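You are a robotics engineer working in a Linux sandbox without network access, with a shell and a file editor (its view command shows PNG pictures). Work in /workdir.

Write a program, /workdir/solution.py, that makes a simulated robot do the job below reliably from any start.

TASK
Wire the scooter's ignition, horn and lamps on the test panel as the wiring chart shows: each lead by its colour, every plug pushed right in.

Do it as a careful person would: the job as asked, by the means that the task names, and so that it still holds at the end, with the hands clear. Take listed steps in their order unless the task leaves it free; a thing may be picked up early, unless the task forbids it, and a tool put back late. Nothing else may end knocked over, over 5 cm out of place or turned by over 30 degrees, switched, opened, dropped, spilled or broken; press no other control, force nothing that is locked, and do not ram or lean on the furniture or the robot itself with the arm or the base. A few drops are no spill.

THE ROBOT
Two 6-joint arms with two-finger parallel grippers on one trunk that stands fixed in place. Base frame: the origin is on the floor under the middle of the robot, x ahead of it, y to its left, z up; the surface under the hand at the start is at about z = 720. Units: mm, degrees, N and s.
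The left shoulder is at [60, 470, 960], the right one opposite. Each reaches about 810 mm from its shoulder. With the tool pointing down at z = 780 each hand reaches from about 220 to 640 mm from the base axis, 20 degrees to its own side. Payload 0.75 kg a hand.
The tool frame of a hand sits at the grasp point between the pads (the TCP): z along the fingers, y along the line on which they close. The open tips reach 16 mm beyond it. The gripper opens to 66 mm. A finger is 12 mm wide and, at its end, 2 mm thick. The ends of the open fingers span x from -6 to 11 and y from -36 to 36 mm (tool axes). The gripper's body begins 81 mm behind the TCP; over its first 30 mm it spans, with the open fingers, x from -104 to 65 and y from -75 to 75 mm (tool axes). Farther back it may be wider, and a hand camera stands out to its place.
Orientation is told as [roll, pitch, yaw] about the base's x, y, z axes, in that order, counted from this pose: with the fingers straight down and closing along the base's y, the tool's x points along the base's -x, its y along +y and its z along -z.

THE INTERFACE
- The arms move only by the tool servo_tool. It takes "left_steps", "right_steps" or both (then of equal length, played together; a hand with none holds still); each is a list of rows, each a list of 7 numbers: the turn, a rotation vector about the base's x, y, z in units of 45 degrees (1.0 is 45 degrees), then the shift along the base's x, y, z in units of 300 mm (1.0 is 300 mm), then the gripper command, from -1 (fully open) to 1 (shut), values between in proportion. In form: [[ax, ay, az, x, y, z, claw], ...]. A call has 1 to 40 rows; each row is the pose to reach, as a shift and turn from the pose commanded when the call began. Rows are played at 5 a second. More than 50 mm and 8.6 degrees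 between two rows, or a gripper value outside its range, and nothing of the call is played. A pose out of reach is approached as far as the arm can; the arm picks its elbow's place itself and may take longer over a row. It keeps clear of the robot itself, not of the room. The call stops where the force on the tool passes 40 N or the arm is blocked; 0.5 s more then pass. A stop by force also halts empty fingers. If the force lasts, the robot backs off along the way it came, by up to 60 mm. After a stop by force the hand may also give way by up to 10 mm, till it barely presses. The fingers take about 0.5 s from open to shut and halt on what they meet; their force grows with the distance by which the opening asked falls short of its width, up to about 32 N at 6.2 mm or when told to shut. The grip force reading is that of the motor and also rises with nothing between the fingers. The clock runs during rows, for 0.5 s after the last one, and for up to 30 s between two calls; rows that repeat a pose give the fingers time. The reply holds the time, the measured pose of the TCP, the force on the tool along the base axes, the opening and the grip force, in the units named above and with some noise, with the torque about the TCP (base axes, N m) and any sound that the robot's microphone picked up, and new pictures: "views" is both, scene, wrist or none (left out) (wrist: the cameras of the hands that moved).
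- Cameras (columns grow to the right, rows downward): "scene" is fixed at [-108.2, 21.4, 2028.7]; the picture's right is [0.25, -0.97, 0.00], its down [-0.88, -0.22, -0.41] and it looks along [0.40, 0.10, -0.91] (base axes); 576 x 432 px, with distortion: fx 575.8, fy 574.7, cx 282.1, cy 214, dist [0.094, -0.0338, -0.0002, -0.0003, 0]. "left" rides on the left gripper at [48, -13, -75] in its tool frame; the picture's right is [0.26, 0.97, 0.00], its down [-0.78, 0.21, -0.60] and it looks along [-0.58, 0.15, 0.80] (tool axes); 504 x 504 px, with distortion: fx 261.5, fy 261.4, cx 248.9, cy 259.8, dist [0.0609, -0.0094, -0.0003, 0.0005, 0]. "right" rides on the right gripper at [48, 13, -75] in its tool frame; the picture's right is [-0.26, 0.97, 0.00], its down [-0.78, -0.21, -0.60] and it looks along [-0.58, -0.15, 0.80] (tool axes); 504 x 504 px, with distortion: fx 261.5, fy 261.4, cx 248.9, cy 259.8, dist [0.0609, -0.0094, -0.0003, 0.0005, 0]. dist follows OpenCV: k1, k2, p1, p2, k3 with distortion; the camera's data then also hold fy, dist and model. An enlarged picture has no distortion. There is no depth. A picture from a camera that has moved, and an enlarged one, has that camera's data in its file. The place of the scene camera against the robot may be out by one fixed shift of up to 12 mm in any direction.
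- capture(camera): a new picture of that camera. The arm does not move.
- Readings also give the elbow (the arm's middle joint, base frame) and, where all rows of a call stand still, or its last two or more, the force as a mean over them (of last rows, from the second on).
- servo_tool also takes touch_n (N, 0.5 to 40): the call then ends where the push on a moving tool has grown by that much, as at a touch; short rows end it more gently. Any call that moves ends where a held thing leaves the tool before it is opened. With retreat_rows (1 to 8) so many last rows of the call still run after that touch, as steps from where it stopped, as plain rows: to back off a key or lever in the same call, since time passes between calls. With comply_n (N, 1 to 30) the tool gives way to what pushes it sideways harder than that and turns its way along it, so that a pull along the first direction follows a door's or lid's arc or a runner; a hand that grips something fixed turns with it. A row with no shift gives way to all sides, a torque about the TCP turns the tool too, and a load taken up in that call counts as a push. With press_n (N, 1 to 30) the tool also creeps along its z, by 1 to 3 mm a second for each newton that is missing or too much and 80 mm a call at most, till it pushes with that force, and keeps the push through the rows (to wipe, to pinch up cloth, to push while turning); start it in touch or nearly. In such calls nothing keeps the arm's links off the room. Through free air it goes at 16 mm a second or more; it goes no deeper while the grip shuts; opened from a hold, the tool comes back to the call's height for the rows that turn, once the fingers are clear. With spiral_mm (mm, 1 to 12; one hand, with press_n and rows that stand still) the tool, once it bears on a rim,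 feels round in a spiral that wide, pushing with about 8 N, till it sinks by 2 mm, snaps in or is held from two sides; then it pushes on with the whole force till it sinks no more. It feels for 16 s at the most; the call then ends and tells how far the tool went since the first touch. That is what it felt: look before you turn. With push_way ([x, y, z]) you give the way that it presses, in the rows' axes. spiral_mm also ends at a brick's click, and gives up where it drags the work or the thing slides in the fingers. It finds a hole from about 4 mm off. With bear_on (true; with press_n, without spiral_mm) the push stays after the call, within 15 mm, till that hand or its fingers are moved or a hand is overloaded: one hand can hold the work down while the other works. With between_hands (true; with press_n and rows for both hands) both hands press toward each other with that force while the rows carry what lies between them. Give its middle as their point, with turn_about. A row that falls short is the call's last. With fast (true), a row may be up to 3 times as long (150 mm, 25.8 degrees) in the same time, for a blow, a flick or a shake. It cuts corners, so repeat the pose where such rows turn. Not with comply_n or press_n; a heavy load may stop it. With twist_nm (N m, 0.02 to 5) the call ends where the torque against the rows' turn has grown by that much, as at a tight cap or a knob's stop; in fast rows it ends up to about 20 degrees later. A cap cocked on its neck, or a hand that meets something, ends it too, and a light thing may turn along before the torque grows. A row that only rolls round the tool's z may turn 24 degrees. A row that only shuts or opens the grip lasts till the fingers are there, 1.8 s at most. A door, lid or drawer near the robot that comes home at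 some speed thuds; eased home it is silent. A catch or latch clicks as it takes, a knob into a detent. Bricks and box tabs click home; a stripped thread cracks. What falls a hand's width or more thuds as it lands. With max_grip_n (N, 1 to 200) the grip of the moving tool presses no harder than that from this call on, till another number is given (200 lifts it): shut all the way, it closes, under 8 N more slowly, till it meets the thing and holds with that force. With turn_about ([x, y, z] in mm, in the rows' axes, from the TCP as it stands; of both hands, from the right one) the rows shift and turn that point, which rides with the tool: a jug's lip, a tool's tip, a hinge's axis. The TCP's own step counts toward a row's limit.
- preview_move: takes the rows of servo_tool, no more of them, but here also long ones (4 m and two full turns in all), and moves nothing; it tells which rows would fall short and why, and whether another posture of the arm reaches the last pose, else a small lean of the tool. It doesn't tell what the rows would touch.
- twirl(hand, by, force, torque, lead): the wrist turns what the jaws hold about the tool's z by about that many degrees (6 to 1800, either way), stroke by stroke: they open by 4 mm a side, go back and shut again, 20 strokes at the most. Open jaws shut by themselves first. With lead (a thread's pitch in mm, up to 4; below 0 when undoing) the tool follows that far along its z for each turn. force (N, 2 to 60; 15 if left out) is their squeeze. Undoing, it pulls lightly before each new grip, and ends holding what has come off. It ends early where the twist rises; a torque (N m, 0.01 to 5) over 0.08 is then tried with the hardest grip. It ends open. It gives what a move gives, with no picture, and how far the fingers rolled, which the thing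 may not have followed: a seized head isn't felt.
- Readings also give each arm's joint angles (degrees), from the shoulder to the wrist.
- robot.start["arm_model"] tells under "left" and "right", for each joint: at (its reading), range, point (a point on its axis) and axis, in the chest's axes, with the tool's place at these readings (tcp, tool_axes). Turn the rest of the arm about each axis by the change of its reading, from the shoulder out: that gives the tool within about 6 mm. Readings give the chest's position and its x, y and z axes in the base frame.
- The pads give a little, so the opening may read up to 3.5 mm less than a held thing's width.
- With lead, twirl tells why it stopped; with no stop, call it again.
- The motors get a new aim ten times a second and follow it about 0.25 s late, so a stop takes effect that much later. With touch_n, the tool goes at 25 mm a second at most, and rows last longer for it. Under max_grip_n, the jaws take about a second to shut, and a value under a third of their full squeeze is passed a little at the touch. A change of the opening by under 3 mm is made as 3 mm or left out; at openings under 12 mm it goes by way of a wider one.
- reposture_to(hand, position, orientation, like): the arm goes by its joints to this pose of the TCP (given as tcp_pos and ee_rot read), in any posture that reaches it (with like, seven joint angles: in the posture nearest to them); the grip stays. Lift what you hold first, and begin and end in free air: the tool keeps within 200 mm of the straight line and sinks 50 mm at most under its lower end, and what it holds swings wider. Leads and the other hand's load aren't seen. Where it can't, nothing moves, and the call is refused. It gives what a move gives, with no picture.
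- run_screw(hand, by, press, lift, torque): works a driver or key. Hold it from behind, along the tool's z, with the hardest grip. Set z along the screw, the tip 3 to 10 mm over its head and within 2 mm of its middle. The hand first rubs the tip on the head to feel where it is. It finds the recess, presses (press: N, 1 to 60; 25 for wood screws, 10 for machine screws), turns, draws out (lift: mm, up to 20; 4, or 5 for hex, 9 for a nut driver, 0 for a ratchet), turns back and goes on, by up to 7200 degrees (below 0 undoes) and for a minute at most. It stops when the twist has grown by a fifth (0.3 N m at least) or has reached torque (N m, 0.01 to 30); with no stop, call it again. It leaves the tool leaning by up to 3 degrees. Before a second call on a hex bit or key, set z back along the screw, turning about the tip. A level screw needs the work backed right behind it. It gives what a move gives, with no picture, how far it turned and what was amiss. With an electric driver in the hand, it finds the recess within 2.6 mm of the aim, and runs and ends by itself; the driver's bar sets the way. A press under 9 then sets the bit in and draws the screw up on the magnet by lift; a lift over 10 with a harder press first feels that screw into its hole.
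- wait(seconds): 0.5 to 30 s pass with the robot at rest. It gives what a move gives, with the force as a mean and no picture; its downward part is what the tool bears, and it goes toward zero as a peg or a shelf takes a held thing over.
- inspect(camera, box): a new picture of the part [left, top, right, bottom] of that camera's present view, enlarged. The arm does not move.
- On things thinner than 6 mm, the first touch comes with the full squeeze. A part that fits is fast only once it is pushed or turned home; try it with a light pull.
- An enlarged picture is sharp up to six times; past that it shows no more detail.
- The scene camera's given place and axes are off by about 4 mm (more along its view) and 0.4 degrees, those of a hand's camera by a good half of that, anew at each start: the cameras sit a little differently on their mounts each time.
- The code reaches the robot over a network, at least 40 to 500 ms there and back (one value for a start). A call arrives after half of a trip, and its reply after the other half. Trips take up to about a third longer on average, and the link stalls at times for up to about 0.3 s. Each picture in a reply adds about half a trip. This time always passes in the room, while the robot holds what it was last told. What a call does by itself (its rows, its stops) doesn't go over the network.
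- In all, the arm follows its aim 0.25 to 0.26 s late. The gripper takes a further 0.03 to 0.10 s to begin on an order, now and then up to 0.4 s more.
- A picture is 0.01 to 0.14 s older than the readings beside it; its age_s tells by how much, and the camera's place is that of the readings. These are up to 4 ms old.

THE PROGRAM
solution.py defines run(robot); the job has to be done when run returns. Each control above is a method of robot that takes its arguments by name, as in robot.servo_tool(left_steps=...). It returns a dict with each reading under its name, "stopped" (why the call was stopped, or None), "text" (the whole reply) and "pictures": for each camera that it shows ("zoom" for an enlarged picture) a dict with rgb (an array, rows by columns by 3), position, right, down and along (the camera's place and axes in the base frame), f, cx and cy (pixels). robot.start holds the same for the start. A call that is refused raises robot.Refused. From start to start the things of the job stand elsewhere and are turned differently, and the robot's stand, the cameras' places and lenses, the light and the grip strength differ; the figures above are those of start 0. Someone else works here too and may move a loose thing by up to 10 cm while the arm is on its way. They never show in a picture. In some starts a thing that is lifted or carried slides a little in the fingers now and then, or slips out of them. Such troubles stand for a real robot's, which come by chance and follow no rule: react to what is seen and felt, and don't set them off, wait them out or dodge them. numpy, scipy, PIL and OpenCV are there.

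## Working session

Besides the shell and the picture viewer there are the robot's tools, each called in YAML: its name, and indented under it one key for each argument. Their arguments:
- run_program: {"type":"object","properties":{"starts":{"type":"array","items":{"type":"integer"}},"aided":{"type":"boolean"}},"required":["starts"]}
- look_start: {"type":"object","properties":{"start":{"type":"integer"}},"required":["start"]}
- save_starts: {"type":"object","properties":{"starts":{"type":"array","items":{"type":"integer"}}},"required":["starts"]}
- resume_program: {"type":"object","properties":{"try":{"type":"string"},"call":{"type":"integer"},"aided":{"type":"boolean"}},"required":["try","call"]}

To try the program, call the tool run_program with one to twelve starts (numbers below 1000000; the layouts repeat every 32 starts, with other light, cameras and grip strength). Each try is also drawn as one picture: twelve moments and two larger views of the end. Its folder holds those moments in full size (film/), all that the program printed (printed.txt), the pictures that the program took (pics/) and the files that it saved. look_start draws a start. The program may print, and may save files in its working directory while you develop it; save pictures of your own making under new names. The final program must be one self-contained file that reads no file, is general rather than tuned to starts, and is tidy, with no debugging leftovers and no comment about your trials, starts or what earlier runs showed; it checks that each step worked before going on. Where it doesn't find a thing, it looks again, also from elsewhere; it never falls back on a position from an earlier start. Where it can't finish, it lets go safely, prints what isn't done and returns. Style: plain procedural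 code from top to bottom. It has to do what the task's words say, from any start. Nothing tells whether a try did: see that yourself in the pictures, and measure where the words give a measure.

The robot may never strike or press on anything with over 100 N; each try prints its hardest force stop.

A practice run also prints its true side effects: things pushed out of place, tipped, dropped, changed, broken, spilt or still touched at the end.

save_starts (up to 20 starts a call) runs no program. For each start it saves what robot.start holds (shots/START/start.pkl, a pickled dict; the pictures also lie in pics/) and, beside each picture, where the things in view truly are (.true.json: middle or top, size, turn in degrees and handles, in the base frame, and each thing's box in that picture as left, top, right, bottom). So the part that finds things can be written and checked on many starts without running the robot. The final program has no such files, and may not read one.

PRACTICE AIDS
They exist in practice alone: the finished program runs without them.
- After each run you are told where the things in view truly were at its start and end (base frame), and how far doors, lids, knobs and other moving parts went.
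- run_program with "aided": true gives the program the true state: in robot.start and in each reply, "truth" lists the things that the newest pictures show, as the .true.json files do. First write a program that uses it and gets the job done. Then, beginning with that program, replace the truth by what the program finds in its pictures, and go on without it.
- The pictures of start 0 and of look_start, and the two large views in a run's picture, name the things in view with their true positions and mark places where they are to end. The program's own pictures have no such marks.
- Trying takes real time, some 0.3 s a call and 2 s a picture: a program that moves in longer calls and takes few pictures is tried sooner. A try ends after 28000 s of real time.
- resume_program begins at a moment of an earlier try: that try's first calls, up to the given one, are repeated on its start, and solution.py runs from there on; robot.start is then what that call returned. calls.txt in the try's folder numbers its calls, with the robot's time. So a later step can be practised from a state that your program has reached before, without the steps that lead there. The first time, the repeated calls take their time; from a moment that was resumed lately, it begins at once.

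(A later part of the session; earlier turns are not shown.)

```bash
cd /workdir && cat job.py dev.py mk.sh show.py
```

```text
# ---------------------------------------------------------------- room to move

# Upright shapes: x, y, half length, half width, rounding and top.
FIXTURES = [
    (0, 0, 2000, 2000, 0, BOARD_Z), (0, 0, *PLATE_HALF, 0, PLATE_Z),
    (-4, 142, 14, 39.5, 0, 0), (-4, 42, 14, 39.5, 0, 0), (-4, -50, 14, 21.5, 0, 0), (-4, -140, 14, 21.5, 0, 0),  # socket blocks
    (-72, 35, 14, 99.5, 0, 0), (-72, -115, 14, 21.5, 0, 0),
    (58, 142, 44, 44, 44, 10), (56, 42, 17, 35, 0, 14), (80, 42, 15, 8, 0, 8), (58, -50, 36, 36, 36, 0),  # magneto, coil, horn
    (58, -140, 44, 44, 44, 24), (-70, -163, 16, 22, 0, 2), (-70, 163, 19, 24, 0, 10),  # lamps, switch
    (0, 200, 20, 5, 0, -28), (0, -200, 20, 5, 0, -28), (110, 0, 5, 20, 0, -28), (-110, 0, 5, 20, 0, -28),  # cleats
    (265, 0, 100, 330, 0, -10), (276, 0, 100, 330, 0, 40), (289, 0, 100, 330, 0, 100), (305, 0, 100, 330, 0, 220),  # chart
    (0, 770, 2000, 200, 0, 2000), (220, -740, 300, 300, 0, 200)]  # wall, engine
TRUNK = (0, 0, 172, 600, 0, 885)


def lattice(xs, ys, zs):
    return np.stack(np.meshgrid(xs, ys, zs), -1).reshape(-1, 3).astype(float)


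def hand_points(opening):
    """Points on the fingers, the gripper's body, the two cameras and the wrist, in the tool's frame."""
    sections = np.array([(-81, -30, 25, 2, 40), (-30, -18, 16, 2, 25), (-6, -9.3, 12.2, 1, 14), (16, -1.4, 8.9, 0, 2)])
    parts = []
    for z in (16, 11, 5, -2, -10, -20, -32, -45, -60):
        back, front, inner, outer = (np.interp(z, sections[:, 0], column) for column in sections.T[1:])
        parts.append(lattice([back, front], np.outer([-1, 1], np.array([inner, outer]) + opening / 2).ravel(), z))
    across = np.linspace(-1, 1, 5)
    return np.vstack(parts + [
        lattice([-30, 25], np.linspace(-75, 75, 13), [-81, -125]), lattice([-35, 35], [-35, 35], [-160, -200]),
        lattice([36, 48], 20 * across, -72), lattice([50, 66], 30 * across, [-81, -110]),
        lattice([-55, -80], 25 * across, -81), lattice(-104, 25 * across, [-96, -130])])


def distance_to(shapes, points):
    s = np.reshape(shapes, (-1, 6))
    d = np.abs(points[:, None, :2] - s[:, :2]) - s[:, 2:4] + s[:, 4:5]
    flat = norm(d.clip(0), axis=2) + d.max(2).clip(None, 0) - s[:, 4]
    high = points[:, None, 2] - s[:, 5]
    return np.where((flat > 0) & (high > 0), np.hypot(flat, high), np.maximum(flat, high)).min(1, initial=1e3)


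def seated_shapes(top):
    return [(*SOCKETS[socket][:2], 7, 7, 7, top) for socket in state['seated']]


def awkwardness(hand, T, points):
    """A price for a pose: it grows toward the joints' limits and toward things, and is endless beyond them."""
    panel = nudge(state['x'][:6])
    q = inverse(hand, panel @ T) - state['x'][arm_part(hand)][OFFSET]
    slack = np.minimum(q - LIMITS[0], LIMITS[1] - q)
    if slack.min() < 0:
        return np.inf
    placed, reach = apply(T, points), norm(points - FINGERTIP, axis=1)
    room = np.minimum(distance_to(FIXTURES + seated_shapes(36), placed), distance_to([TRUNK], apply(panel, placed))) - 0.04 * reach
    if room.min() < 0:
        return np.inf
    crowded = (1 - room / (1 + 0.08 * reach)).clip(0).max()
    brushed = (1 - distance_to(seated_shapes(75), placed) / 15).clip(0, 1).max()
    return ((1 - slack / 20).clip(0) ** 2).sum() * 4 + crowded * 4 + brushed * 2


def raised(T, height):
    return frame(p=height * UP) @ T


def above(T, points, level):
    """The pose lifted, if need be, till all the points are at this level."""
    return raised(T, max(0, level - apply(T, points)[:, 2].min()))


def travel(hand, T, level=110, load=()):
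    """Go to T by way of a level that the hand and its load stay above."""
    points = np.vstack([hand_points(state[hand]['opening']), *load])
    start, end = above(tool(hand), points, level), above(T, points, level)
    path = line(hand, tool(hand), start, 25)
    first, last = path[-1], joints_for(hand, end)
    n = int(max(np.abs(last - first).max() / 7, norm(end[:3, 3] - start[:3, 3]) / 35)) + 1
    for s in np.arange(1, n) / n:
        q = first + (last - first) * s
        pose = frame(true_tool(hand, q)[:3, :3], start[:3, 3] + (end[:3, 3] - start[:3, 3]) * s)
        path.append(bring_to(hand, q, above(pose, points, level)[:3, 3]))
    return follow(hand, path + [last] + line(hand, end, T, 20), hold=1)


def park(hand):
    state[hand]['opening'] = 66.0
    travel(hand, frame(attitude(0, 0), (-100, -330 * SIDE[hand], 230)), 140)


def call_up(hand):
    """Make this the hand at work, with the other one out of its way."""
    if state['at work'] not in (None, hand):
        park(state['at work'])
    state['at work'] = hand


def outward(hand, point):
    return heading_of(apply(nudge(state['x'][:6]), point) - state[hand]['shoulder'])


# ---------------------------------------------------------------- getting to know the arms

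def viewpoint(target, R, distance):
    return frame(R, np.array(target, float) - distance * R[:, 2] - 10 * R[:, 0])


def learn_arm(hand):
    """Look at the panel from several sides, to learn where the arm, its camera and its fingers truly are."""
    call_up(hand)
    pics = []
    side = -SIDE[hand]
    for (x, y), swing, tilt, distance in [((-30, 90), 30, 0, 190), ((-30, 20), 80, 25, 90), ((-30, 40), 85, 50, 80),
                                          ((-30, 100), -25, 0, 100), ((-10, 130), 115, -35, 90), ((-30, 40), 0, 35, 110)]:
        target = np.array([x, y * side, 0])
        options = [viewpoint(target, attitude(outward(hand, target) + side * swing * s, tilt + more), distance)
                   for s in (1, 0.75, 0.5, 0.25, 0) for more in (0, -15, 15, 30, 45)]
        T = next((T for T in options if awkwardness(hand, T, hand_points(66)) < 3), None)
        if T is not None:
            travel(hand, T, 60)
            pics.append(look(hand))
            note(hand, 'learn', pics[-1]['marks'], pic=pics[-1])  # DEBUG
    note(hand, 'fingers', find_fingers(hand, pics)[0], state['x'][arm_part(hand)][:24], state['x'][:6])  # DEBUG
    return sum(pic['marks'] > 0 for pic in pics) >= 3


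# ---------------------------------------------------------------- finding plugs

LOOKOUTS = [(x, y, BOARD_Z) for y in (260, -260, 100, -100, 370, -370) for x in (-110, 50)] + [(-140, 0, BOARD_Z)]


def close_up(hand, point, half):
    """An enlarged picture of what lies within so many mm of a point."""
    arm = state[hand]
    T = tool(hand) @ tool_camera(hand)
    pic = dict(state['robot'].start['pictures'][hand], T=T)
    size = np.clip(half * pic['f'] / max(apply(inv(T), point)[2], 30), 42, 250)
    corner = np.clip(pixels(pic, point) - size, 0, 504 - 2 * size)
    pic = dict(state['robot'].inspect(camera=hand, box=[int(b) for b in (*corner, *(corner + 2 * size))])['pictures']['zoom'])
    arm['q'] = inverse(hand, camera_frame(pic) @ inv(arm['mount']))
    return dict(pic, T=tool(hand) @ tool_camera(hand))


def measure_plug(hand, colour, P, doubt, sway):
    """The pose of the plug that should be near P, or None if there is none."""
    pic = close_up(hand, P[:3, 3], 30 + 2 * doubt)
    ray = unit(P[:3, 3] - pic['T'][:3, 3])
    rough, score = match_plug([pic], colour, P, doubt * np.eye(3) + 1.5 * doubt * np.outer(ray, ray), sway)
    fits = []
    for start, rounds in ((P, 0), (rough, 0), (rough, 3), (P, 3)):
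        if all(share < 0.85 for _, share in fits):
            fits.append(fit_plug(pic, start, rounds))
    P, share = max(fits, key=lambda fit: fit[1])
    note(hand, 'plug', colour, score, share, P[:3, 3], P[:3, 2], pic=pic, plug=P)  # DEBUG
    return P if share > 0.62 else None


def is_seated(P):
    return any(norm(P[:3, 3] - [*SOCKETS[socket][:2], BODY]) < 16 and P[2, 2] < -0.5 for socket in state['seated'])


def overlook(target):
    """Bring the nearer hand's camera over a place and take a picture."""
    options = [(awkwardness(hand, T, hand_points(66)) + abs(tilt) / 15 + abs(swing) / 45 + (hand != state['at work']) * 2 + SIDE[hand] * target[1] / 100, hand, T)
               for hand in SIDE for swing in (0, 40, -40) for tilt in (0, -15, 15, 30, 45)
               for T in [above(viewpoint(target, attitude(outward(hand, target) + swing, tilt), 180), hand_points(66), 120)]]
    price, hand, T = min(options, key=lambda option: option[0])
    if price == np.inf:
        return None
    call_up(hand)
    state[hand]['opening'] = 66.0
    travel(hand, T)
    return look(hand)


def find_loose_plugs(colour, near):
    """The plugs of a colour that are not in a socket; the search begins near a place."""
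    for target in [near] + sorted(LOOKOUTS, key=lambda place: norm(np.subtract(place, near))):
        pic = overlook(np.array(target, float))
        if pic is None:
            continue
        note(pic['hand'], 'overlook', target, pic['marks'], pic=pic)  # DEBUG
        found = []
        for rough in spot_plugs(pic, colour)[:4]:
            if len(found) + list(state['seated'].values()).count(colour) < 2 and not is_seated(rough):
                P = measure_plug(pic['hand'], colour, rough, 4, 0.3)
                if P is not None and not is_seated(P) and all(norm(P[:3, 3] - other[:3, 3]) > 10 for other in found):
                    found.append(P)
        if found:
            return found
    return []


# ---------------------------------------------------------------- taking hold

BEST_ANGLE, RELEASE = 50, 26


def grasp_pose(P, angle, lean=0, shallow=0):
    """The tool's pose on a plug, with this angle between fingers and pin, leaning to the side about the plug's axis."""
    R = turn([0, -angle, 0])
    fingertip = np.array([shallow - 4.7 + 5.15 * abs(R[2, 2]), 0, 3])
    return plug_frame(P[:3, 3], P[:3, 2]) @ frame(turn([0, 0, lean])) @ frame(R, fingertip - R @ FINGERTIP)


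def upright(H, socket, height, heading):
    """The tool's pose that holds the plug over a socket with the pin's tip at a height. H is the plug's pose in the hand."""
    plug = plug_frame((*SOCKETS[socket][:2], height + PIN_TIP), -UP, -zyz(heading, 90)[:, 2])
    return plug @ inv(plug_frame(H[:3, 3], H[:3, 2], -UP))


def plan_insertion(hand, H, socket):
    """The price and the heading of the easiest way to put the held plug into the socket."""
    if not 35 < np.degrees(np.arccos(H[2, 2])) < 64:
        return np.inf, 0
    points = hand_points(RELEASE)
    return min((max(awkwardness(hand, upright(H, socket, z, heading), points) for z in (-15, 30)) + abs(wrap(heading - 25)) / 60, heading)
               for heading in range(-130, 131, 5))


def plan_grasp(hand, P, socket):
    """The price and the figures of the best grasp on a plug; one that would not serve for the socket costs more."""
    best = np.inf, None
    for angle in (BEST_ANGLE, 58, 70, 80, 90, 105, 120):
        onward = min(plan_insertion(hand, inv(grasp_pose(np.eye(4), angle)) @ plug_frame((0, 0, 0), UP), socket)[0], 25) + abs(angle - BEST_ANGLE) / 6 * (angle < 64)
        for opening, shallow in ((32, 0), (24, 1.4), (21, 2.9)):
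            points = hand_points(opening)
            for lean in sorted([-7, 7, *range(-180, 180, 12)], key=abs):
                G = grasp_pose(P, angle, lean, shallow)
                price = onward + shallow * 1.5 + 4 * (1 + G[2, 2])
                if price < best[0] and G[2, 2] < -0.45:
                    price += awkwardness(hand, G, points)
                    if price < best[0]:
                        best = price, (opening, angle, lean, shallow)
    return best


def in_hand(hand, colour, H):
    """The pose of the held plug in the tool's frame, from a picture; None if the fingers hold no plug."""
    if not 9 < state[hand]['gap'] < 16:
        return None
    P = measure_plug(hand, colour, tool(hand) @ H, 3, 0.2)
    return None if P is None else inv(tool(hand)) @ P


def let_go(hand):
    """Open a little and draw the fingers back."""
    set_opening(hand, RELEASE, rows=3)
    T = tool(hand)
    glide(hand, raised(T @ frame(p=-14 * UP), 10), step=8, hold=0)


def pick(hand, colour, P, socket):
    """Take the plug that was seen at P. Gives its pose in the hand, or None."""
    call_up(hand)
    for attempt in range(3):
        price, grip = plan_grasp(hand, P, socket)
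        note(hand, 'grasp', price, grip)  # DEBUG
        if grip is None:
            return None
        state[hand]['opening'] = grip[0]
        planned = P
        travel(hand, raised(grasp_pose(P, *grip[1:]), 40), 110 if attempt == 0 else -100)
        P = measure_plug(hand, colour, P, 5, 0.2)
        if P is None:
            return None
        if norm(P[:3, 3] - planned[:3, 3]) < 6 and P[:3, 2] @ planned[:3, 2] > 0.99:
            break
    glide(hand, raised(grasp_pose(P, *grip[1:]), 9), step=10)
    P = measure_plug(hand, colour, P, 2, 0.1)
    if P is None:
        return None
    G = grasp_pose(P, *grip[1:])
    glide(hand, G, step=3)
    settle(hand, G, tolerance=1, tries=2)
    note(hand, 'down', twist(inv(G) @ tool(hand)))  # DEBUG
    set_opening(hand, 0, rows=4)
    H = inv(tool(hand)) @ P
    glide(hand, raised(G, 35), step=12)
    H = in_hand(hand, colour, H)
    note(hand, 'held', None if H is None else (H[:3, 3], H[:3, 2], np.degrees(np.arccos(H[2, 2]))))  # DEBUG
    if H is None:
        glide(hand, raised(G, 3))
        let_go(hand)
    return H


# ---------------------------------------------------------------- plugging in

def pin_tip(hand, H, socket):
    """Where the held plug's tip is, counted from the socket's mouth."""
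    return apply(tool(hand) @ H, PIN_TIP * UP) - [*SOCKETS[socket][:2], 0]


def insert(hand, colour, H, socket):
    """Carry the held plug to the socket and push it home."""
    price, heading = plan_insertion(hand, H, socket)
    note(hand, 'insertion', price, heading)  # DEBUG
    travel(hand, upright(H, socket, 20, heading), 45, [apply(H, PIN_TIP * UP)])
    H = in_hand(hand, colour, H)
    if H is None:
        return False
    glide(hand, upright(H, socket, 6, heading), step=8)
    pic = look(hand, (90, 0, 410, 320))
    note(hand, 'over', pic['marks'], pin_tip(hand, H, socket), pic=pic)  # DEBUG
    for _ in range(4):
        follow(hand, [joints_for(hand, upright(H, socket, 3, heading))], hold=1)
        note(hand, 'aim', pin_tip(hand, H, socket))  # DEBUG
        if norm(pin_tip(hand, H, socket)[:2]) < 1:
            break
    q = state[hand]['q']
    play(hand, [q] * 5, q, press_n=25, spiral_mm=3, push_way=[0, 0, -1])
    state[hand]['slack'] = np.zeros(6)
    note(hand, 'pushed', pin_tip(hand, H, socket), [l for l in state['reply']['text'].split('\n') if 'heard' in l or 'went' in l])  # DEBUG
    H = in_hand(hand, colour, H)
    note(hand, 'seated', None if H is None else pin_tip(hand, H, socket))  # DEBUG
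    let_go(hand)
    return True


def connect(colour, socket, near):
    for _ in range(3):
        plugs = find_loose_plugs(colour, near)
        if not plugs:
            return None
        options = [(plan_grasp(hand, P, socket)[0] - norm(P[:2, 3] - SOCKETS[socket][:2]) / 50, hand, i) for hand in SIDE for i, P in enumerate(plugs)]
        note('left', 'options', options)  # DEBUG
        price, hand, i = min(options)
        if price > 20:
            return None
        H = pick(hand, colour, plugs[i], socket)
        if H is not None and insert(hand, colour, H, socket):
            state['seated'][socket] = colour
            return plugs[i - 1][:3, 3]


import pickle
np.set_printoptions(precision=2, suppress=True, linewidth=250)
count = [0]
def slim():
    return {k: v for k, v in state.items() if k not in ('robot', 'marks', 'reply')}
def fmt(v):
    if isinstance(v, (float, np.floating)): return '%.2f' % v
    if isinstance(v, (tuple, list)): return '(' + ', '.join(fmt(a) for a in v) + ')'
    if isinstance(v, np.ndarray): return '[' + ' '.join(('%.2f' if np.abs(v).max() < 1.01 else '%.1f') % a for a in v.ravel()) + ']'
    return str(v)
def note(hand, what, *values, pic=None, plug=None):
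    r = state['reply']; name = ''
    if pic is not None:
        count[0] += 1; name = 'p%03d' % count[0]
        small = dict(pic); small['png'] = cv2.imencode('.png', small.pop('rgb'))[1].tobytes()
        pickle.dump(dict(pic=small, state=slim(), plug=plug, what=what), open(name + '.pkl', 'wb'))
    print('%6.1f' % r['clock'], hand[0], what, name, *[fmt(v) for v in values], '|', *tool(hand)[:3, 3].round().astype(int), 'q', *state[hand]['q'].round().astype(int), 'g', state[hand]['gap'], (r['stopped'] or '')[30:80])
def dump(name='state'):
    pickle.dump(slim(), open(name + '.pkl', 'wb')); print('dumped', name, 'at', state['reply']['clock'])
def restore(robot, data):
    import base64, zlib
    state.update(pickle.loads(zlib.decompress(base64.b64decode(data)))); state['robot'] = robot; state['marks'] = draw_marks(); take_readings(robot.start)
def scene(centre, half=200):
    pic = state['robot'].start['pictures'].get('scene') if 'scenecam' not in state else state['scenecam']
    pic = state['scenecam'] = {k: v for k, v in pic.items() if k != 'rgb'}
    c = apply(nudge(state['x'][:6]), centre)
    u, v = pixels(pic, c, camera_frame(pic)); w = min(half * pic['f'] / norm(c - pic['position']), 288)
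    u = np.clip(u, w, 576 - w); v = np.clip(v, .75 * w, 432 - .75 * w)
    note('left', 'scene', pic=state['robot'].inspect(camera='scene', box=[int(u - w), int(v - .75 * w), int(u + w), int(v + .75 * w)])['pictures']['zoom'])
def begin(robot):
    start_up(robot); state['marks'] = draw_marks()
    state['x'] = np.zeros(66); state['P'] = np.diag(np.r_[0.1, 0.1, 2, 15, 15, 1, ARM_SPREAD, ARM_SPREAD] ** 2)
    state['x'][:6] = panel_from_afar()[1]
    state['seated'] = {}; state['at work'] = None
#!/bin/bash
# mk.sh exp.py [statefile]
cd /workdir
cat core.py panel.py plug.py $( [ -f job.py ] && echo job.py ) dev.py > solution.py
if [ -n "$2" ]; then python3 -c "
import base64,zlib;print('DATA =',repr(base64.b64encode(zlib.compress(open('$2','rb').read())).decode()))" >> solution.py; fi
cat $1 >> solution.py
python3 -m py_compile solution.py
import sys
exec(open('/workdir/lib.py').read())
# usage: show.py rundir cols size n n n-m ...
run,cols,size=sys.argv[1],int(sys.argv[2]),int(sys.argv[3])
ims=[]; ns=[]
for a in sys.argv[4:]:
    if a[0].isdigit():
        b=a.split('-'); ns+=['p%03d'%i for i in range(int(b[0]),int(b[-1])+1)]
    else:
        import re
        ns+=[m.group(1) for m in re.finditer(r' %s (p\d\d\d)'%a, open(f'/workdir/runs/{run}/printed.txt').read())]
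for n in ns:
    if not os.path.exists(f'/workdir/runs/{run}/{n}.pkl'): continue
    pic=load(run,n); im=bright(pic['rgb'])
    if pic['plug'] is not None:
        P=pic['plug']; X,_=plug_outline(apply(inv(P),pic['T'][:3,3])); X=np.vstack([X,[[0,0,PIN_TIP]]])
        for u in pixels(pic,apply(P,X)): cv2.circle(im,tuple(np.clip(u+.5,-999,999).astype(int)),1,(255,0,255),-1)
    k=size/im.shape[1]; im=cv2.resize(im,None,fx=k,fy=k,interpolation=cv2.INTER_AREA if k<1 else cv2.INTER_CUBIC)
    cv2.putText(im,n+' '+pic['what'],(3,14),0,0.5,(0,255,255),1); ims.append(im)
sheet(ims,cols)
```

```bash
cd /workdir && cat e11.py e12.py lib.py t16.py; ls runs; ls shots | head -40; cat centres.json
```

```text
WIRING = [('red', 'MAGNETO IGN', 'COIL IGN'), ('yellow', 'MAGNETO LIGHT', 'SWITCH IN'), ('white', 'SWITCH STOP', 'COIL STOP')]
def run(robot):
    begin(robot); state['at work'] = 'right'
    learn_arm('left'); dump('learnt')
    for colour, a, b in WIRING:
        near = np.array([SOCKETS[a][0], 260, BOARD_Z])
        for socket in (a, b):
            near = connect(colour, socket, near)
            scene((-20, 150, 30), 200); dump(socket.replace(' ', '_'))
            if near is None: break
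    park('left')
def fine_q(h):
    pic = state['robot'].inspect(camera=h, box=[200, 200, 290, 290])['pictures']['zoom']
    return inverse(h, camera_frame(pic) @ inv(state[h]['mount']))
def run(robot):
    begin(robot); state['at work'] = 'right'
    H = plug_frame((2.5, 0, 13.2), unit([.77, 0, .64])); tip = apply(H, PIN_TIP * UP)
    for h, sockets in (('left', ['MAGNETO IGN', 'MAGNETO LIGHT', 'SWITCH IN', 'COIL STOP']), ('right', ['HORN HORN', 'SWITCH HORN', 'HEADLAMP HEAD', 'TAIL LAMP TAIL'])):
        learn_arm(h); state[h]['opening'] = 13
        for mode in ('read', 'cam'):
            for socket in sockets:
                price, heading = plan_insertion(h, H, socket)
                if price == np.inf: continue
                travel(h, upright(H, socket, 20, heading), 45)
                glide(h, upright(H, socket, 9, heading), step=8)
                before = pin_tip(h, H, socket)
                pic = look(h, (90, 0, 410, 320))
                out = [fmt(before), pic['marks'], fmt(pin_tip(h, H, socket)), '>']
                for i, z in enumerate((6, 4, 3, 2, 2, 2, 2, 2, -1, -4)):
                    e = pin_tip(h, H, socket)
                    if z > 0 and norm(e[:2]) < 0.7 and e[2] < 3.5: continue
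                    follow(h, [bring_to(h, state[h]['q'], [*SOCKETS[socket][:2], min(z, e[2] + 0.1) if e[2] > 1 else z], tip)], hold=1)
                    if mode == 'cam' or z < 0:
                        q = fine_q(h)
                        out.append(('!' if z < 0 else '') + fmt(apply(true_tool(h, q), tip) - [*SOCKETS[socket][:2], 0]))
                        if mode == 'cam': state[h]['q'] = q
                    else: out.append(fmt(pin_tip(h, H, socket)))
                print('B', h[0], mode, socket, *out)
import os
for f in ('core.py','panel.py','plug.py','job.py','dev.py'):
    exec(open('/workdir/'+f).read())
def load(run,n):
    d=pickle.load(open(f'/workdir/runs/{run}/{n}.pkl','rb')); state.update(d.get('state',{})); 
    if 'marks' not in state: state['marks']=draw_marks()
    pic=d['pic']
    if 'png' in pic: pic['rgb']=cv2.imdecode(np.frombuffer(pic['png'],np.uint8),1)
    pic['plug']=d.get('plug'); pic['what']=d.get('what','')
    return pic
def bright(rgb,g=0.7): return (255*(rgb[:,:,::-1]/255.)**g).astype(np.uint8).copy()
def overlay(pic,P,k=3,half=40,g=0.7):
    im=cv2.resize(bright(pic['rgb'],g),None,fx=k,fy=k,interpolation=cv2.INTER_CUBIC)
    X,_=plug_outline(apply(inv(P),pic['T'][:3,3])); X=np.vstack([X,[[0,0,PIN_TIP]]])
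    for u in pixels(pic,apply(P,X)): cv2.circle(im,tuple(((u+.5)*k).astype(int)),1,(255,0,255),-1)
    c=(pixels(pic,P[:3,3])+.5)*k; s=half*k*pic['f']/norm(P[:3,3]-pic['T'][:3,3])
    M=np.array([[s/200,0,c[0]-s],[0,s/200,c[1]-s]])
    return cv2.warpAffine(im,M,(400,400),flags=cv2.WARP_INVERSE_MAP|cv2.INTER_LINEAR)
def sheet(ims,cols,name='m'):
    H=max(i.shape[0] for i in ims);W=max(i.shape[1] for i in ims)
    ims=[np.pad(i,((0,H-i.shape[0]),(0,W-i.shape[1]),(0,0))) for i in ims]
    while len(ims)%cols: ims.append(ims[0]*0)
    cv2.imwrite(f'/workdir/tmp/{name}.png',np.vstack([np.hstack(ims[i:i+cols]) for i in range(0,len(ims),cols)]))
class Fake: pass
def offline(s):
    import json
    r=Fake(); r.start=pickle.load(open(f'/workdir/shots/{s}/start.pkl','rb')); start_up(r)
    state['x']=np.zeros(66); state['seated']={}; state['at work']=None
    state['x'][3:6]=[*CENTRES[s],768]
import json
CENTRES={int(k):v for k,v in json.load(open('/workdir/centres.json')).items()} if os.path.exists('/workdir/centres.json') else {}
exec(open('/workdir/lib.py').read())
import time,sys
W=[('red','MAGNETO IGN','COIL IGN',63,111,252),('yellow','MAGNETO LIGHT','SWITCH IN',-27,21,252),('white','SWITCH STOP','COIL STOP',-117,-69,252),
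('green','HORN HORN','SWITCH HORN',60,108,-251),('blue','HEADLAMP HEAD','SWITCH HEAD',-30,18,-251),('purple','TAIL LAMP TAIL','SWITCH TAIL',-120,-72,-251)]
H=inv(grasp_pose(plug_frame((0,0,0),np.array([1.,0,0])),50))@plug_frame((0,0,0),np.array([1.,0,0]))
print(H)
for s in map(int,sys.argv[1:]):
    offline(s); print(s,CENTRES[s])
    for c,a,b,x1,x2,y in W:
        for sock,x in ((a,x1),(b,x2)):
            t=time.time(); P=lying_plug(x,y,-29.3,-90*np.sign(y))
            print('  ',c,sock,[(h,fmt(plan_insertion(h,H,sock)),fmt(plan_grasp(h,P,sock))) for h in SIDE],'%.1fs'%(time.time()-t)); state['seated'][sock]=c
002_start1
004_start1
005_start4
006_start4
007_start7
008_start7
009_start7
010_start7
011_start7
012_start7
013_start4
013_start7
014_start7
015_start7
016_start7
017_start7
018_start30
018_start7
0
1
10
11
12
13
14
15
16
17
18
19
2
20
21
22
23
24
25
26
27
28
29
3
30
31
4
5
6
7
8
9
{"0": [399.0, 127.0], "1": [541.0, 147.0], "2": [490.0, 91.0], "3": [396.0, 81.0], "4": [436.0, 136.0], "5": [385.0, 132.0], "6": [444.0, 183.0], "7": [433.0, 134.0], "8": [393.0, 106.0], "9": [484.0, 92.0], "10": [446.0, 173.0], "11": [444.0, 99.0], "12": [394.0, 100.0], "13": [541.0, 97.0], "14": [389.0, 145.0], "15": [445.0, 107.0], "16": [493.0, 88.0], "17": [489.0, 47.0], "18": [440.0, 141.0], "19": [441.0, 169.0], "20": [487.0, 106.0], "21": [496.0, 127.0], "22": [437.0, 127.0], "23": [386.0, 163.0], "24": [441.0, 73.0], "25": [433.0, 66.0], "26": [439.0, 127.0], "27": [485.0, 81.0], "28": [490.0, 85.0], "29": [437.0, 117.0], "30": [546.0, 104.0], "31": [495.0, 85.0]}
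```

View /workdir/start0/pics/000_scene.png

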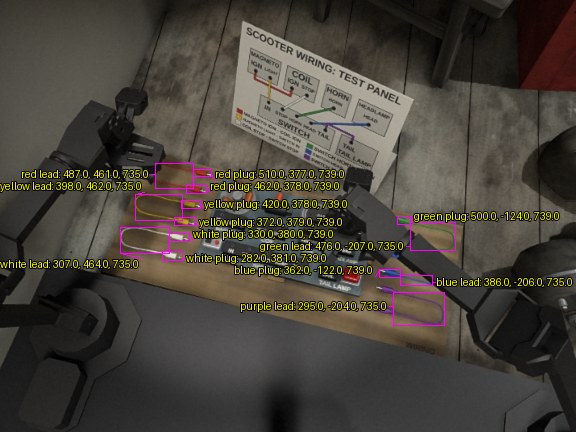

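```bash
cd /workdir && for d in runs/01[2-7]*; do echo $d $(ls $d | wc -l) $(wc -l < $d/printed.txt); done; ls runs/013_start4 | head -80 | tr '\n' ' '; cut -c1-170 runs/013_start4/printed.txt | head -100
```

```text
runs/012_start7 11 41
runs/013_start4 6 20
runs/013_start7 6 20
runs/014_start7 9 29
runs/015_start7 9 25
runs/016_start7 77 106
runs/017_start7 98 142
calls.txt film film.png pics printed.txt solution.py band [0.09 0.71 0.57 0.22 0.49 0.03] [ 0.    5.44  4.1  -0.06  0.1   0.  ]
36
34
[-1.9  6.4 15.9] [-140.72   98.07  -17.51]
left 0 deg/Nm [ 0.77 -0.07] kp 74 res 0.192 range 0.524
left 1 deg/Nm [ 0.11 -0.81] kp 501 res 0.169 range 0.22
left 2 deg/Nm [ 0.23 -0.06] kp 247 res 0.161 range 0.313
left 3 deg/Nm [0.67 0.45] kp 86 res 0.422 range 0.454
left 4 deg/Nm [0.44 0.2 ] kp 129 res 0.24 range 0.33
left 5 deg/Nm [ 2.42 -0.32] kp 24 res 0.518 range 0.528
band [0.03 0.53 0.43 0.3  0.29 0.03] [ 0.    3.6   3.83 -0.03  0.11  0.01]
39
35
[4.7 3.9 7. ] [-142.03 -229.89  -18.67]
right 0 deg/Nm [0.75 0.01] kp 76 res 0.238 range 0.473
right 1 deg/Nm [ 0.12 -0.15] kp 471 res 0.192 range 0.229
right 2 deg/Nm [0.27 0.08] kp 216 res 0.145 range 0.367
right 3 deg/Nm [0.85 0.25] kp 67 res 0.433 range 0.468
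right 4 deg/Nm [0.45 0.45] kp 126 res 0.202 range 0.292
right 5 deg/Nm [ 0.34 -0.46] kp 170 res 0.481 range 0.482
```

```bash
cd /workdir && cut -c1-175 runs/017_start7/printed.txt | head -60
```

```text
  10.3 l learn p001 38 | -23 76 186 q -37 17 87 0 76 -29 g 65.9 
  14.7 l learn p002 30 | -57 7 83 q -58 30 92 30 64 -106 g 65.9 
  17.5 l learn p003 23 | -69 3 62 q -67 41 87 49 79 -129 g 65.9 
  24.1 l learn p004 31 | -27 87 97 q -36 23 96 1 62 26 g 65.9 
  31.3 l learn p005 14 | -6 185 72 q -7 22 111 -40 56 -62 g 65.9 
  37.2 l learn p006 37 | -50 62 105 q -40 12 115 -3 35 8 g 65.9 
  37.2 l fingers  0.93 [-0.1 0.1 -0.1 -1.5 0.2 -1.6 0.0 -0.0 -0.0 -0.1 -0.1 0.0 0.0 0.0 -0.0 0.0 -0.0 -0.1 -0.0 0.1 -0.0 1.7 -1.5 2.8] [0.0 0.0 -0.7 428.3 128.4 768.1] | -50 6
dumped learnt at 37.2
  40.6 l overlook p007 [1.0 260.0 -36.0] 8 | 12 257 148 q -13 12 103 2 65 2 g 65.9 
  40.6 l plug p008 red 1.00 0.87 [62.5 252.9 -28.2] [0.00 -1.00 -0.01] | 12 257 148 q -13 12 103 2 65 2 g 65.9 
  40.6 l plug p009 red 0.99 0.86 [110.6 252.9 -28.3] [0.00 -1.00 -0.01] | 12 257 148 q -13 12 103 2 65 2 g 65.9 
  40.6 l options  ((-1.06, left, 0), (1.96, left, 1), (inf, right, 0), (inf, right, 1)) | 12 257 148 q -13 12 103 2 65 2 g 65.9 
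  40.6 l grasp  1.14 (32, 50, 0, 0) | 12 257 148 q -13 12 103 2 65 2 g 65.9 
  50.5 l plug p010 red 1.00 0.94 [62.4 253.2 -28.2] [0.00 -1.00 -0.02] | 60 260 18 q 5 37 99 -44 58 -53 g 32.0 
  52.4 l plug p011 red 0.99 0.92 [62.4 253.0 -28.6] [-0.00 -1.00 -0.01] | 62 262 -10 q 6 42 98 -46 57 -48 g 32.0 
  56.7 l down  [0.3 -0.1 0.4 0.1 -1.5 -1.1] | 64 264 -19 q 7 43 98 -48 56 -46 g 32.0 
  59.9 l plug p012 red 0.94 0.89 [57.4 250.8 4.0] [-0.01 -1.00 0.01] | 58 262 14 q 6 38 99 -46 59 -50 g 12.6 
  59.9 l held  ([1.8 0.1 14.9], [0.77 0.00 0.64], 50.52) | 58 262 14 q 6 38 99 -46 59 -50 g 12.6 
  59.9 l insertion  0.04 25 | 58 262 14 q 6 38 99 -46 59 -50 g 12.6 
  66.2 l plug p013 red 0.28 0.74 [5.1 168.1 48.1] [-0.02 0.01 -1.00] | -4 164 59 q -46 23 126 83 46 -135 g 12.6 
  69.4 l over p014 5 [4.1 -1.7 9.3] | -5 156 47 q -48 26 124 84 48 -141 g 12.6 
  70.9 l aim  [-1.8 0.8 0.4] | -10 158 38 q -48 27 125 84 47 -141 g 12.6 
  72.1 l aim  [2.2 -1.4 3.7] | -6 156 41 q -48 27 125 84 48 -141 g 12.6 
  73.2 l aim  [-0.1 0.6 2.6] | -8 158 40 q -48 27 125 84 48 -142 g 12.6 
  91.1 l pushed  [3.0 0.5 -3.8] (the left tool went since the first touch: [0.8, 1.7, -3.2]) | -6 158 33 q -48 29 124 85 48 -144 g 12.6 
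  91.1 l plug p015 red 0.50 0.84 [3.4 162.7 24.3] [-0.32 -0.16 -0.94] | -6 158 34 q -48 29 124 85 48 -144 g 12.6 
  91.1 l seated  [-6.0 -3.5 -0.5] | -6 158 34 q -48 29 124 85 48 -144 g 12.6 
  95.8 l scene p016 | -19 151 43 q -50 26 125 82 48 -142 g 25.6 
dumped MAGNETO_IGN at 95.8
 103.0 l overlook p017 [110.6 252.9 -28.3] 0 | 117 239 149 q -11 32 70 0 79 41 g 65.9 
 103.0 l plug p018 red 0.99 0.82 [100.4 233.0 -26.6] [0.97 -0.24 -0.05] | 117 239 149 q -11 32 70 0 79 41 g 65.9 
 103.0 l options  ((2.13, left, 0), (inf, right, 0)) | 117 239 149 q -11 32 70 0 79 41 g 65.9 
 103.0 l grasp  6.09 (21, 50, -24, 2.90) | 117 239 149 q -11 32 70 0 79 41 g 65.9 
 118.8 l plug p019 red 0.18 0.50 [109.0 232.1 -28.8] [0.09 -0.45 -0.89] | 92 240 27 q -1 29 117 -88 27 -94 g 20.9 
 133.2 l overlook p020 [110.6 252.9 -28.3] 0 | 116 247 149 q -11 32 70 2 80 42 g 65.9 
 133.2 l plug p021 red 0.99 0.81 [100.3 232.7 -27.2] [0.97 -0.24 -0.05] | 116 247 149 q -11 32 70 2 80 42 g 65.9 
 133.2 l options  ((2.67, left, 0), (inf, right, 0)) | 116 247 149 q -11 32 70 2 80 42 g 65.9 
 133.2 l grasp  6.62 (24, 50, -12, 1.40) | 116 247 149 q -11 32 70 2 80 42 g 65.9 
 149.9 l plug p022 red 0.77 0.49 [100.4 232.6 -27.3] [0.97 -0.24 -0.05] | 92 235 25 q -7 27 118 -90 15 -88 g 23.8 
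 165.3 l overlook p023 [110.6 252.9 -28.3] 0 | 117 246 150 q -11 32 70 2 80 42 g 65.9 
 165.3 l plug p024 red 0.99 0.81 [100.3 232.6 -27.0] [0.97 -0.24 -0.05] | 117 246 150 q -11 32 70 2 80 42 g 65.9 
 165.3 l options  ((2.53, left, 0), (inf, right, 0)) | 117 246 150 q -11 32 70 2 80 42 g 65.9 
 165.3 l grasp  6.48 (24, 50, -12, 1.40) | 117 246 150 q -11 32 70 2 80 42 g 65.9 
 181.5 l plug p025 red 0.74 0.49 [100.2 232.6 -26.7] [0.97 -0.24 -0.07] | 91 235 24 q -7 27 118 -89 15 -89 g 24.1 
 181.5 l scene p026 | 91 235 24 q -7 27 118 -89 15 -89 g 24.1 
dumped COIL_IGN at 181.5
 194.7 l overlook p027 [1.0 260.0 -36.0] 8 | 12 259 145 q -12 13 101 1 67 3 g 65.9 
 194.7 l plug p028 yellow 1.00 0.44 [154.3 235.2 24.9] [-0.78 0.11 0.62] | 12 259 145 q -12 13 101 1 67 3 g 65.9 
 194.7 l plug p029 yellow 0.97 0.43 [19.6 260.1 -23.4] [-0.21 0.17 0.96] | 13 259 145 q -12 13 101 1 67 3 g 65.9 
 194.7 l plug p030 yellow 0.89 0.84 [-27.8 253.0 -27.9] [0.00 -1.00 -0.01] | 13 259 145 q -12 13 101 1 67 3 g 65.9 
 194.7 l plug p031 yellow 0.79 0.98 [-26.7 322.1 -21.8] [0.05 0.25 -0.97] | 13 259 145 q -12 13 101 1 67 3 g 65.9 
 194.7 l options  ((-1.78, left, 0), (-3.20, left, 1), (inf, right, 0), (inf, right, 1)) | 13 259 145 q -12 13 101 1 67 3 g 65.9 
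 194.7 l grasp  0.84 (32, 50, 7, 0) | 13 259 145 q -12 13 101 1 67 3 g 65.9 
 207.8 l plug p032 yellow 0.42 0.30 [-24.8 314.3 -14.2] [-0.17 0.19 -0.97] | -29 325 29 q 14 31 108 -30 68 142 g 32.0 
 215.3 l overlook p033 [1.0 260.0 -36.0] 8 | 12 261 141 q -12 13 102 3 67 3 g 65.9 
 215.3 l plug p034 yellow 1.00 0.40 [154.2 235.7 25.6] [-0.57 0.11 0.82] | 12 261 142 q -12 13 102 3 67 3 g 65.9 
 215.3 l plug p035 yellow 0.98 0.52 [22.0 257.2 -26.9] [0.35 -0.08 -0.93] | 12 261 142 q -12 13 102 3 67 3 g 65.9 
 215.3 l plug p036 yellow 0.93 0.86 [-27.8 253.0 -28.1] [0.00 -1.00 -0.01] | 12 261 142 q -12 13 102 3 67 3 g 65.9 
 215.3 l plug p037 yellow 0.76 0.38 [16.1 303.2 -16.8] [0.25 0.15 -0.96] | 12 261 142 q -12 13 102 3 66 3 g 65.9 
 215.3 l options  ((-1.78, left, 0), (inf, right, 0)) | 12 261 142 q -12 13 102 3 66 3 g 65.9 
```

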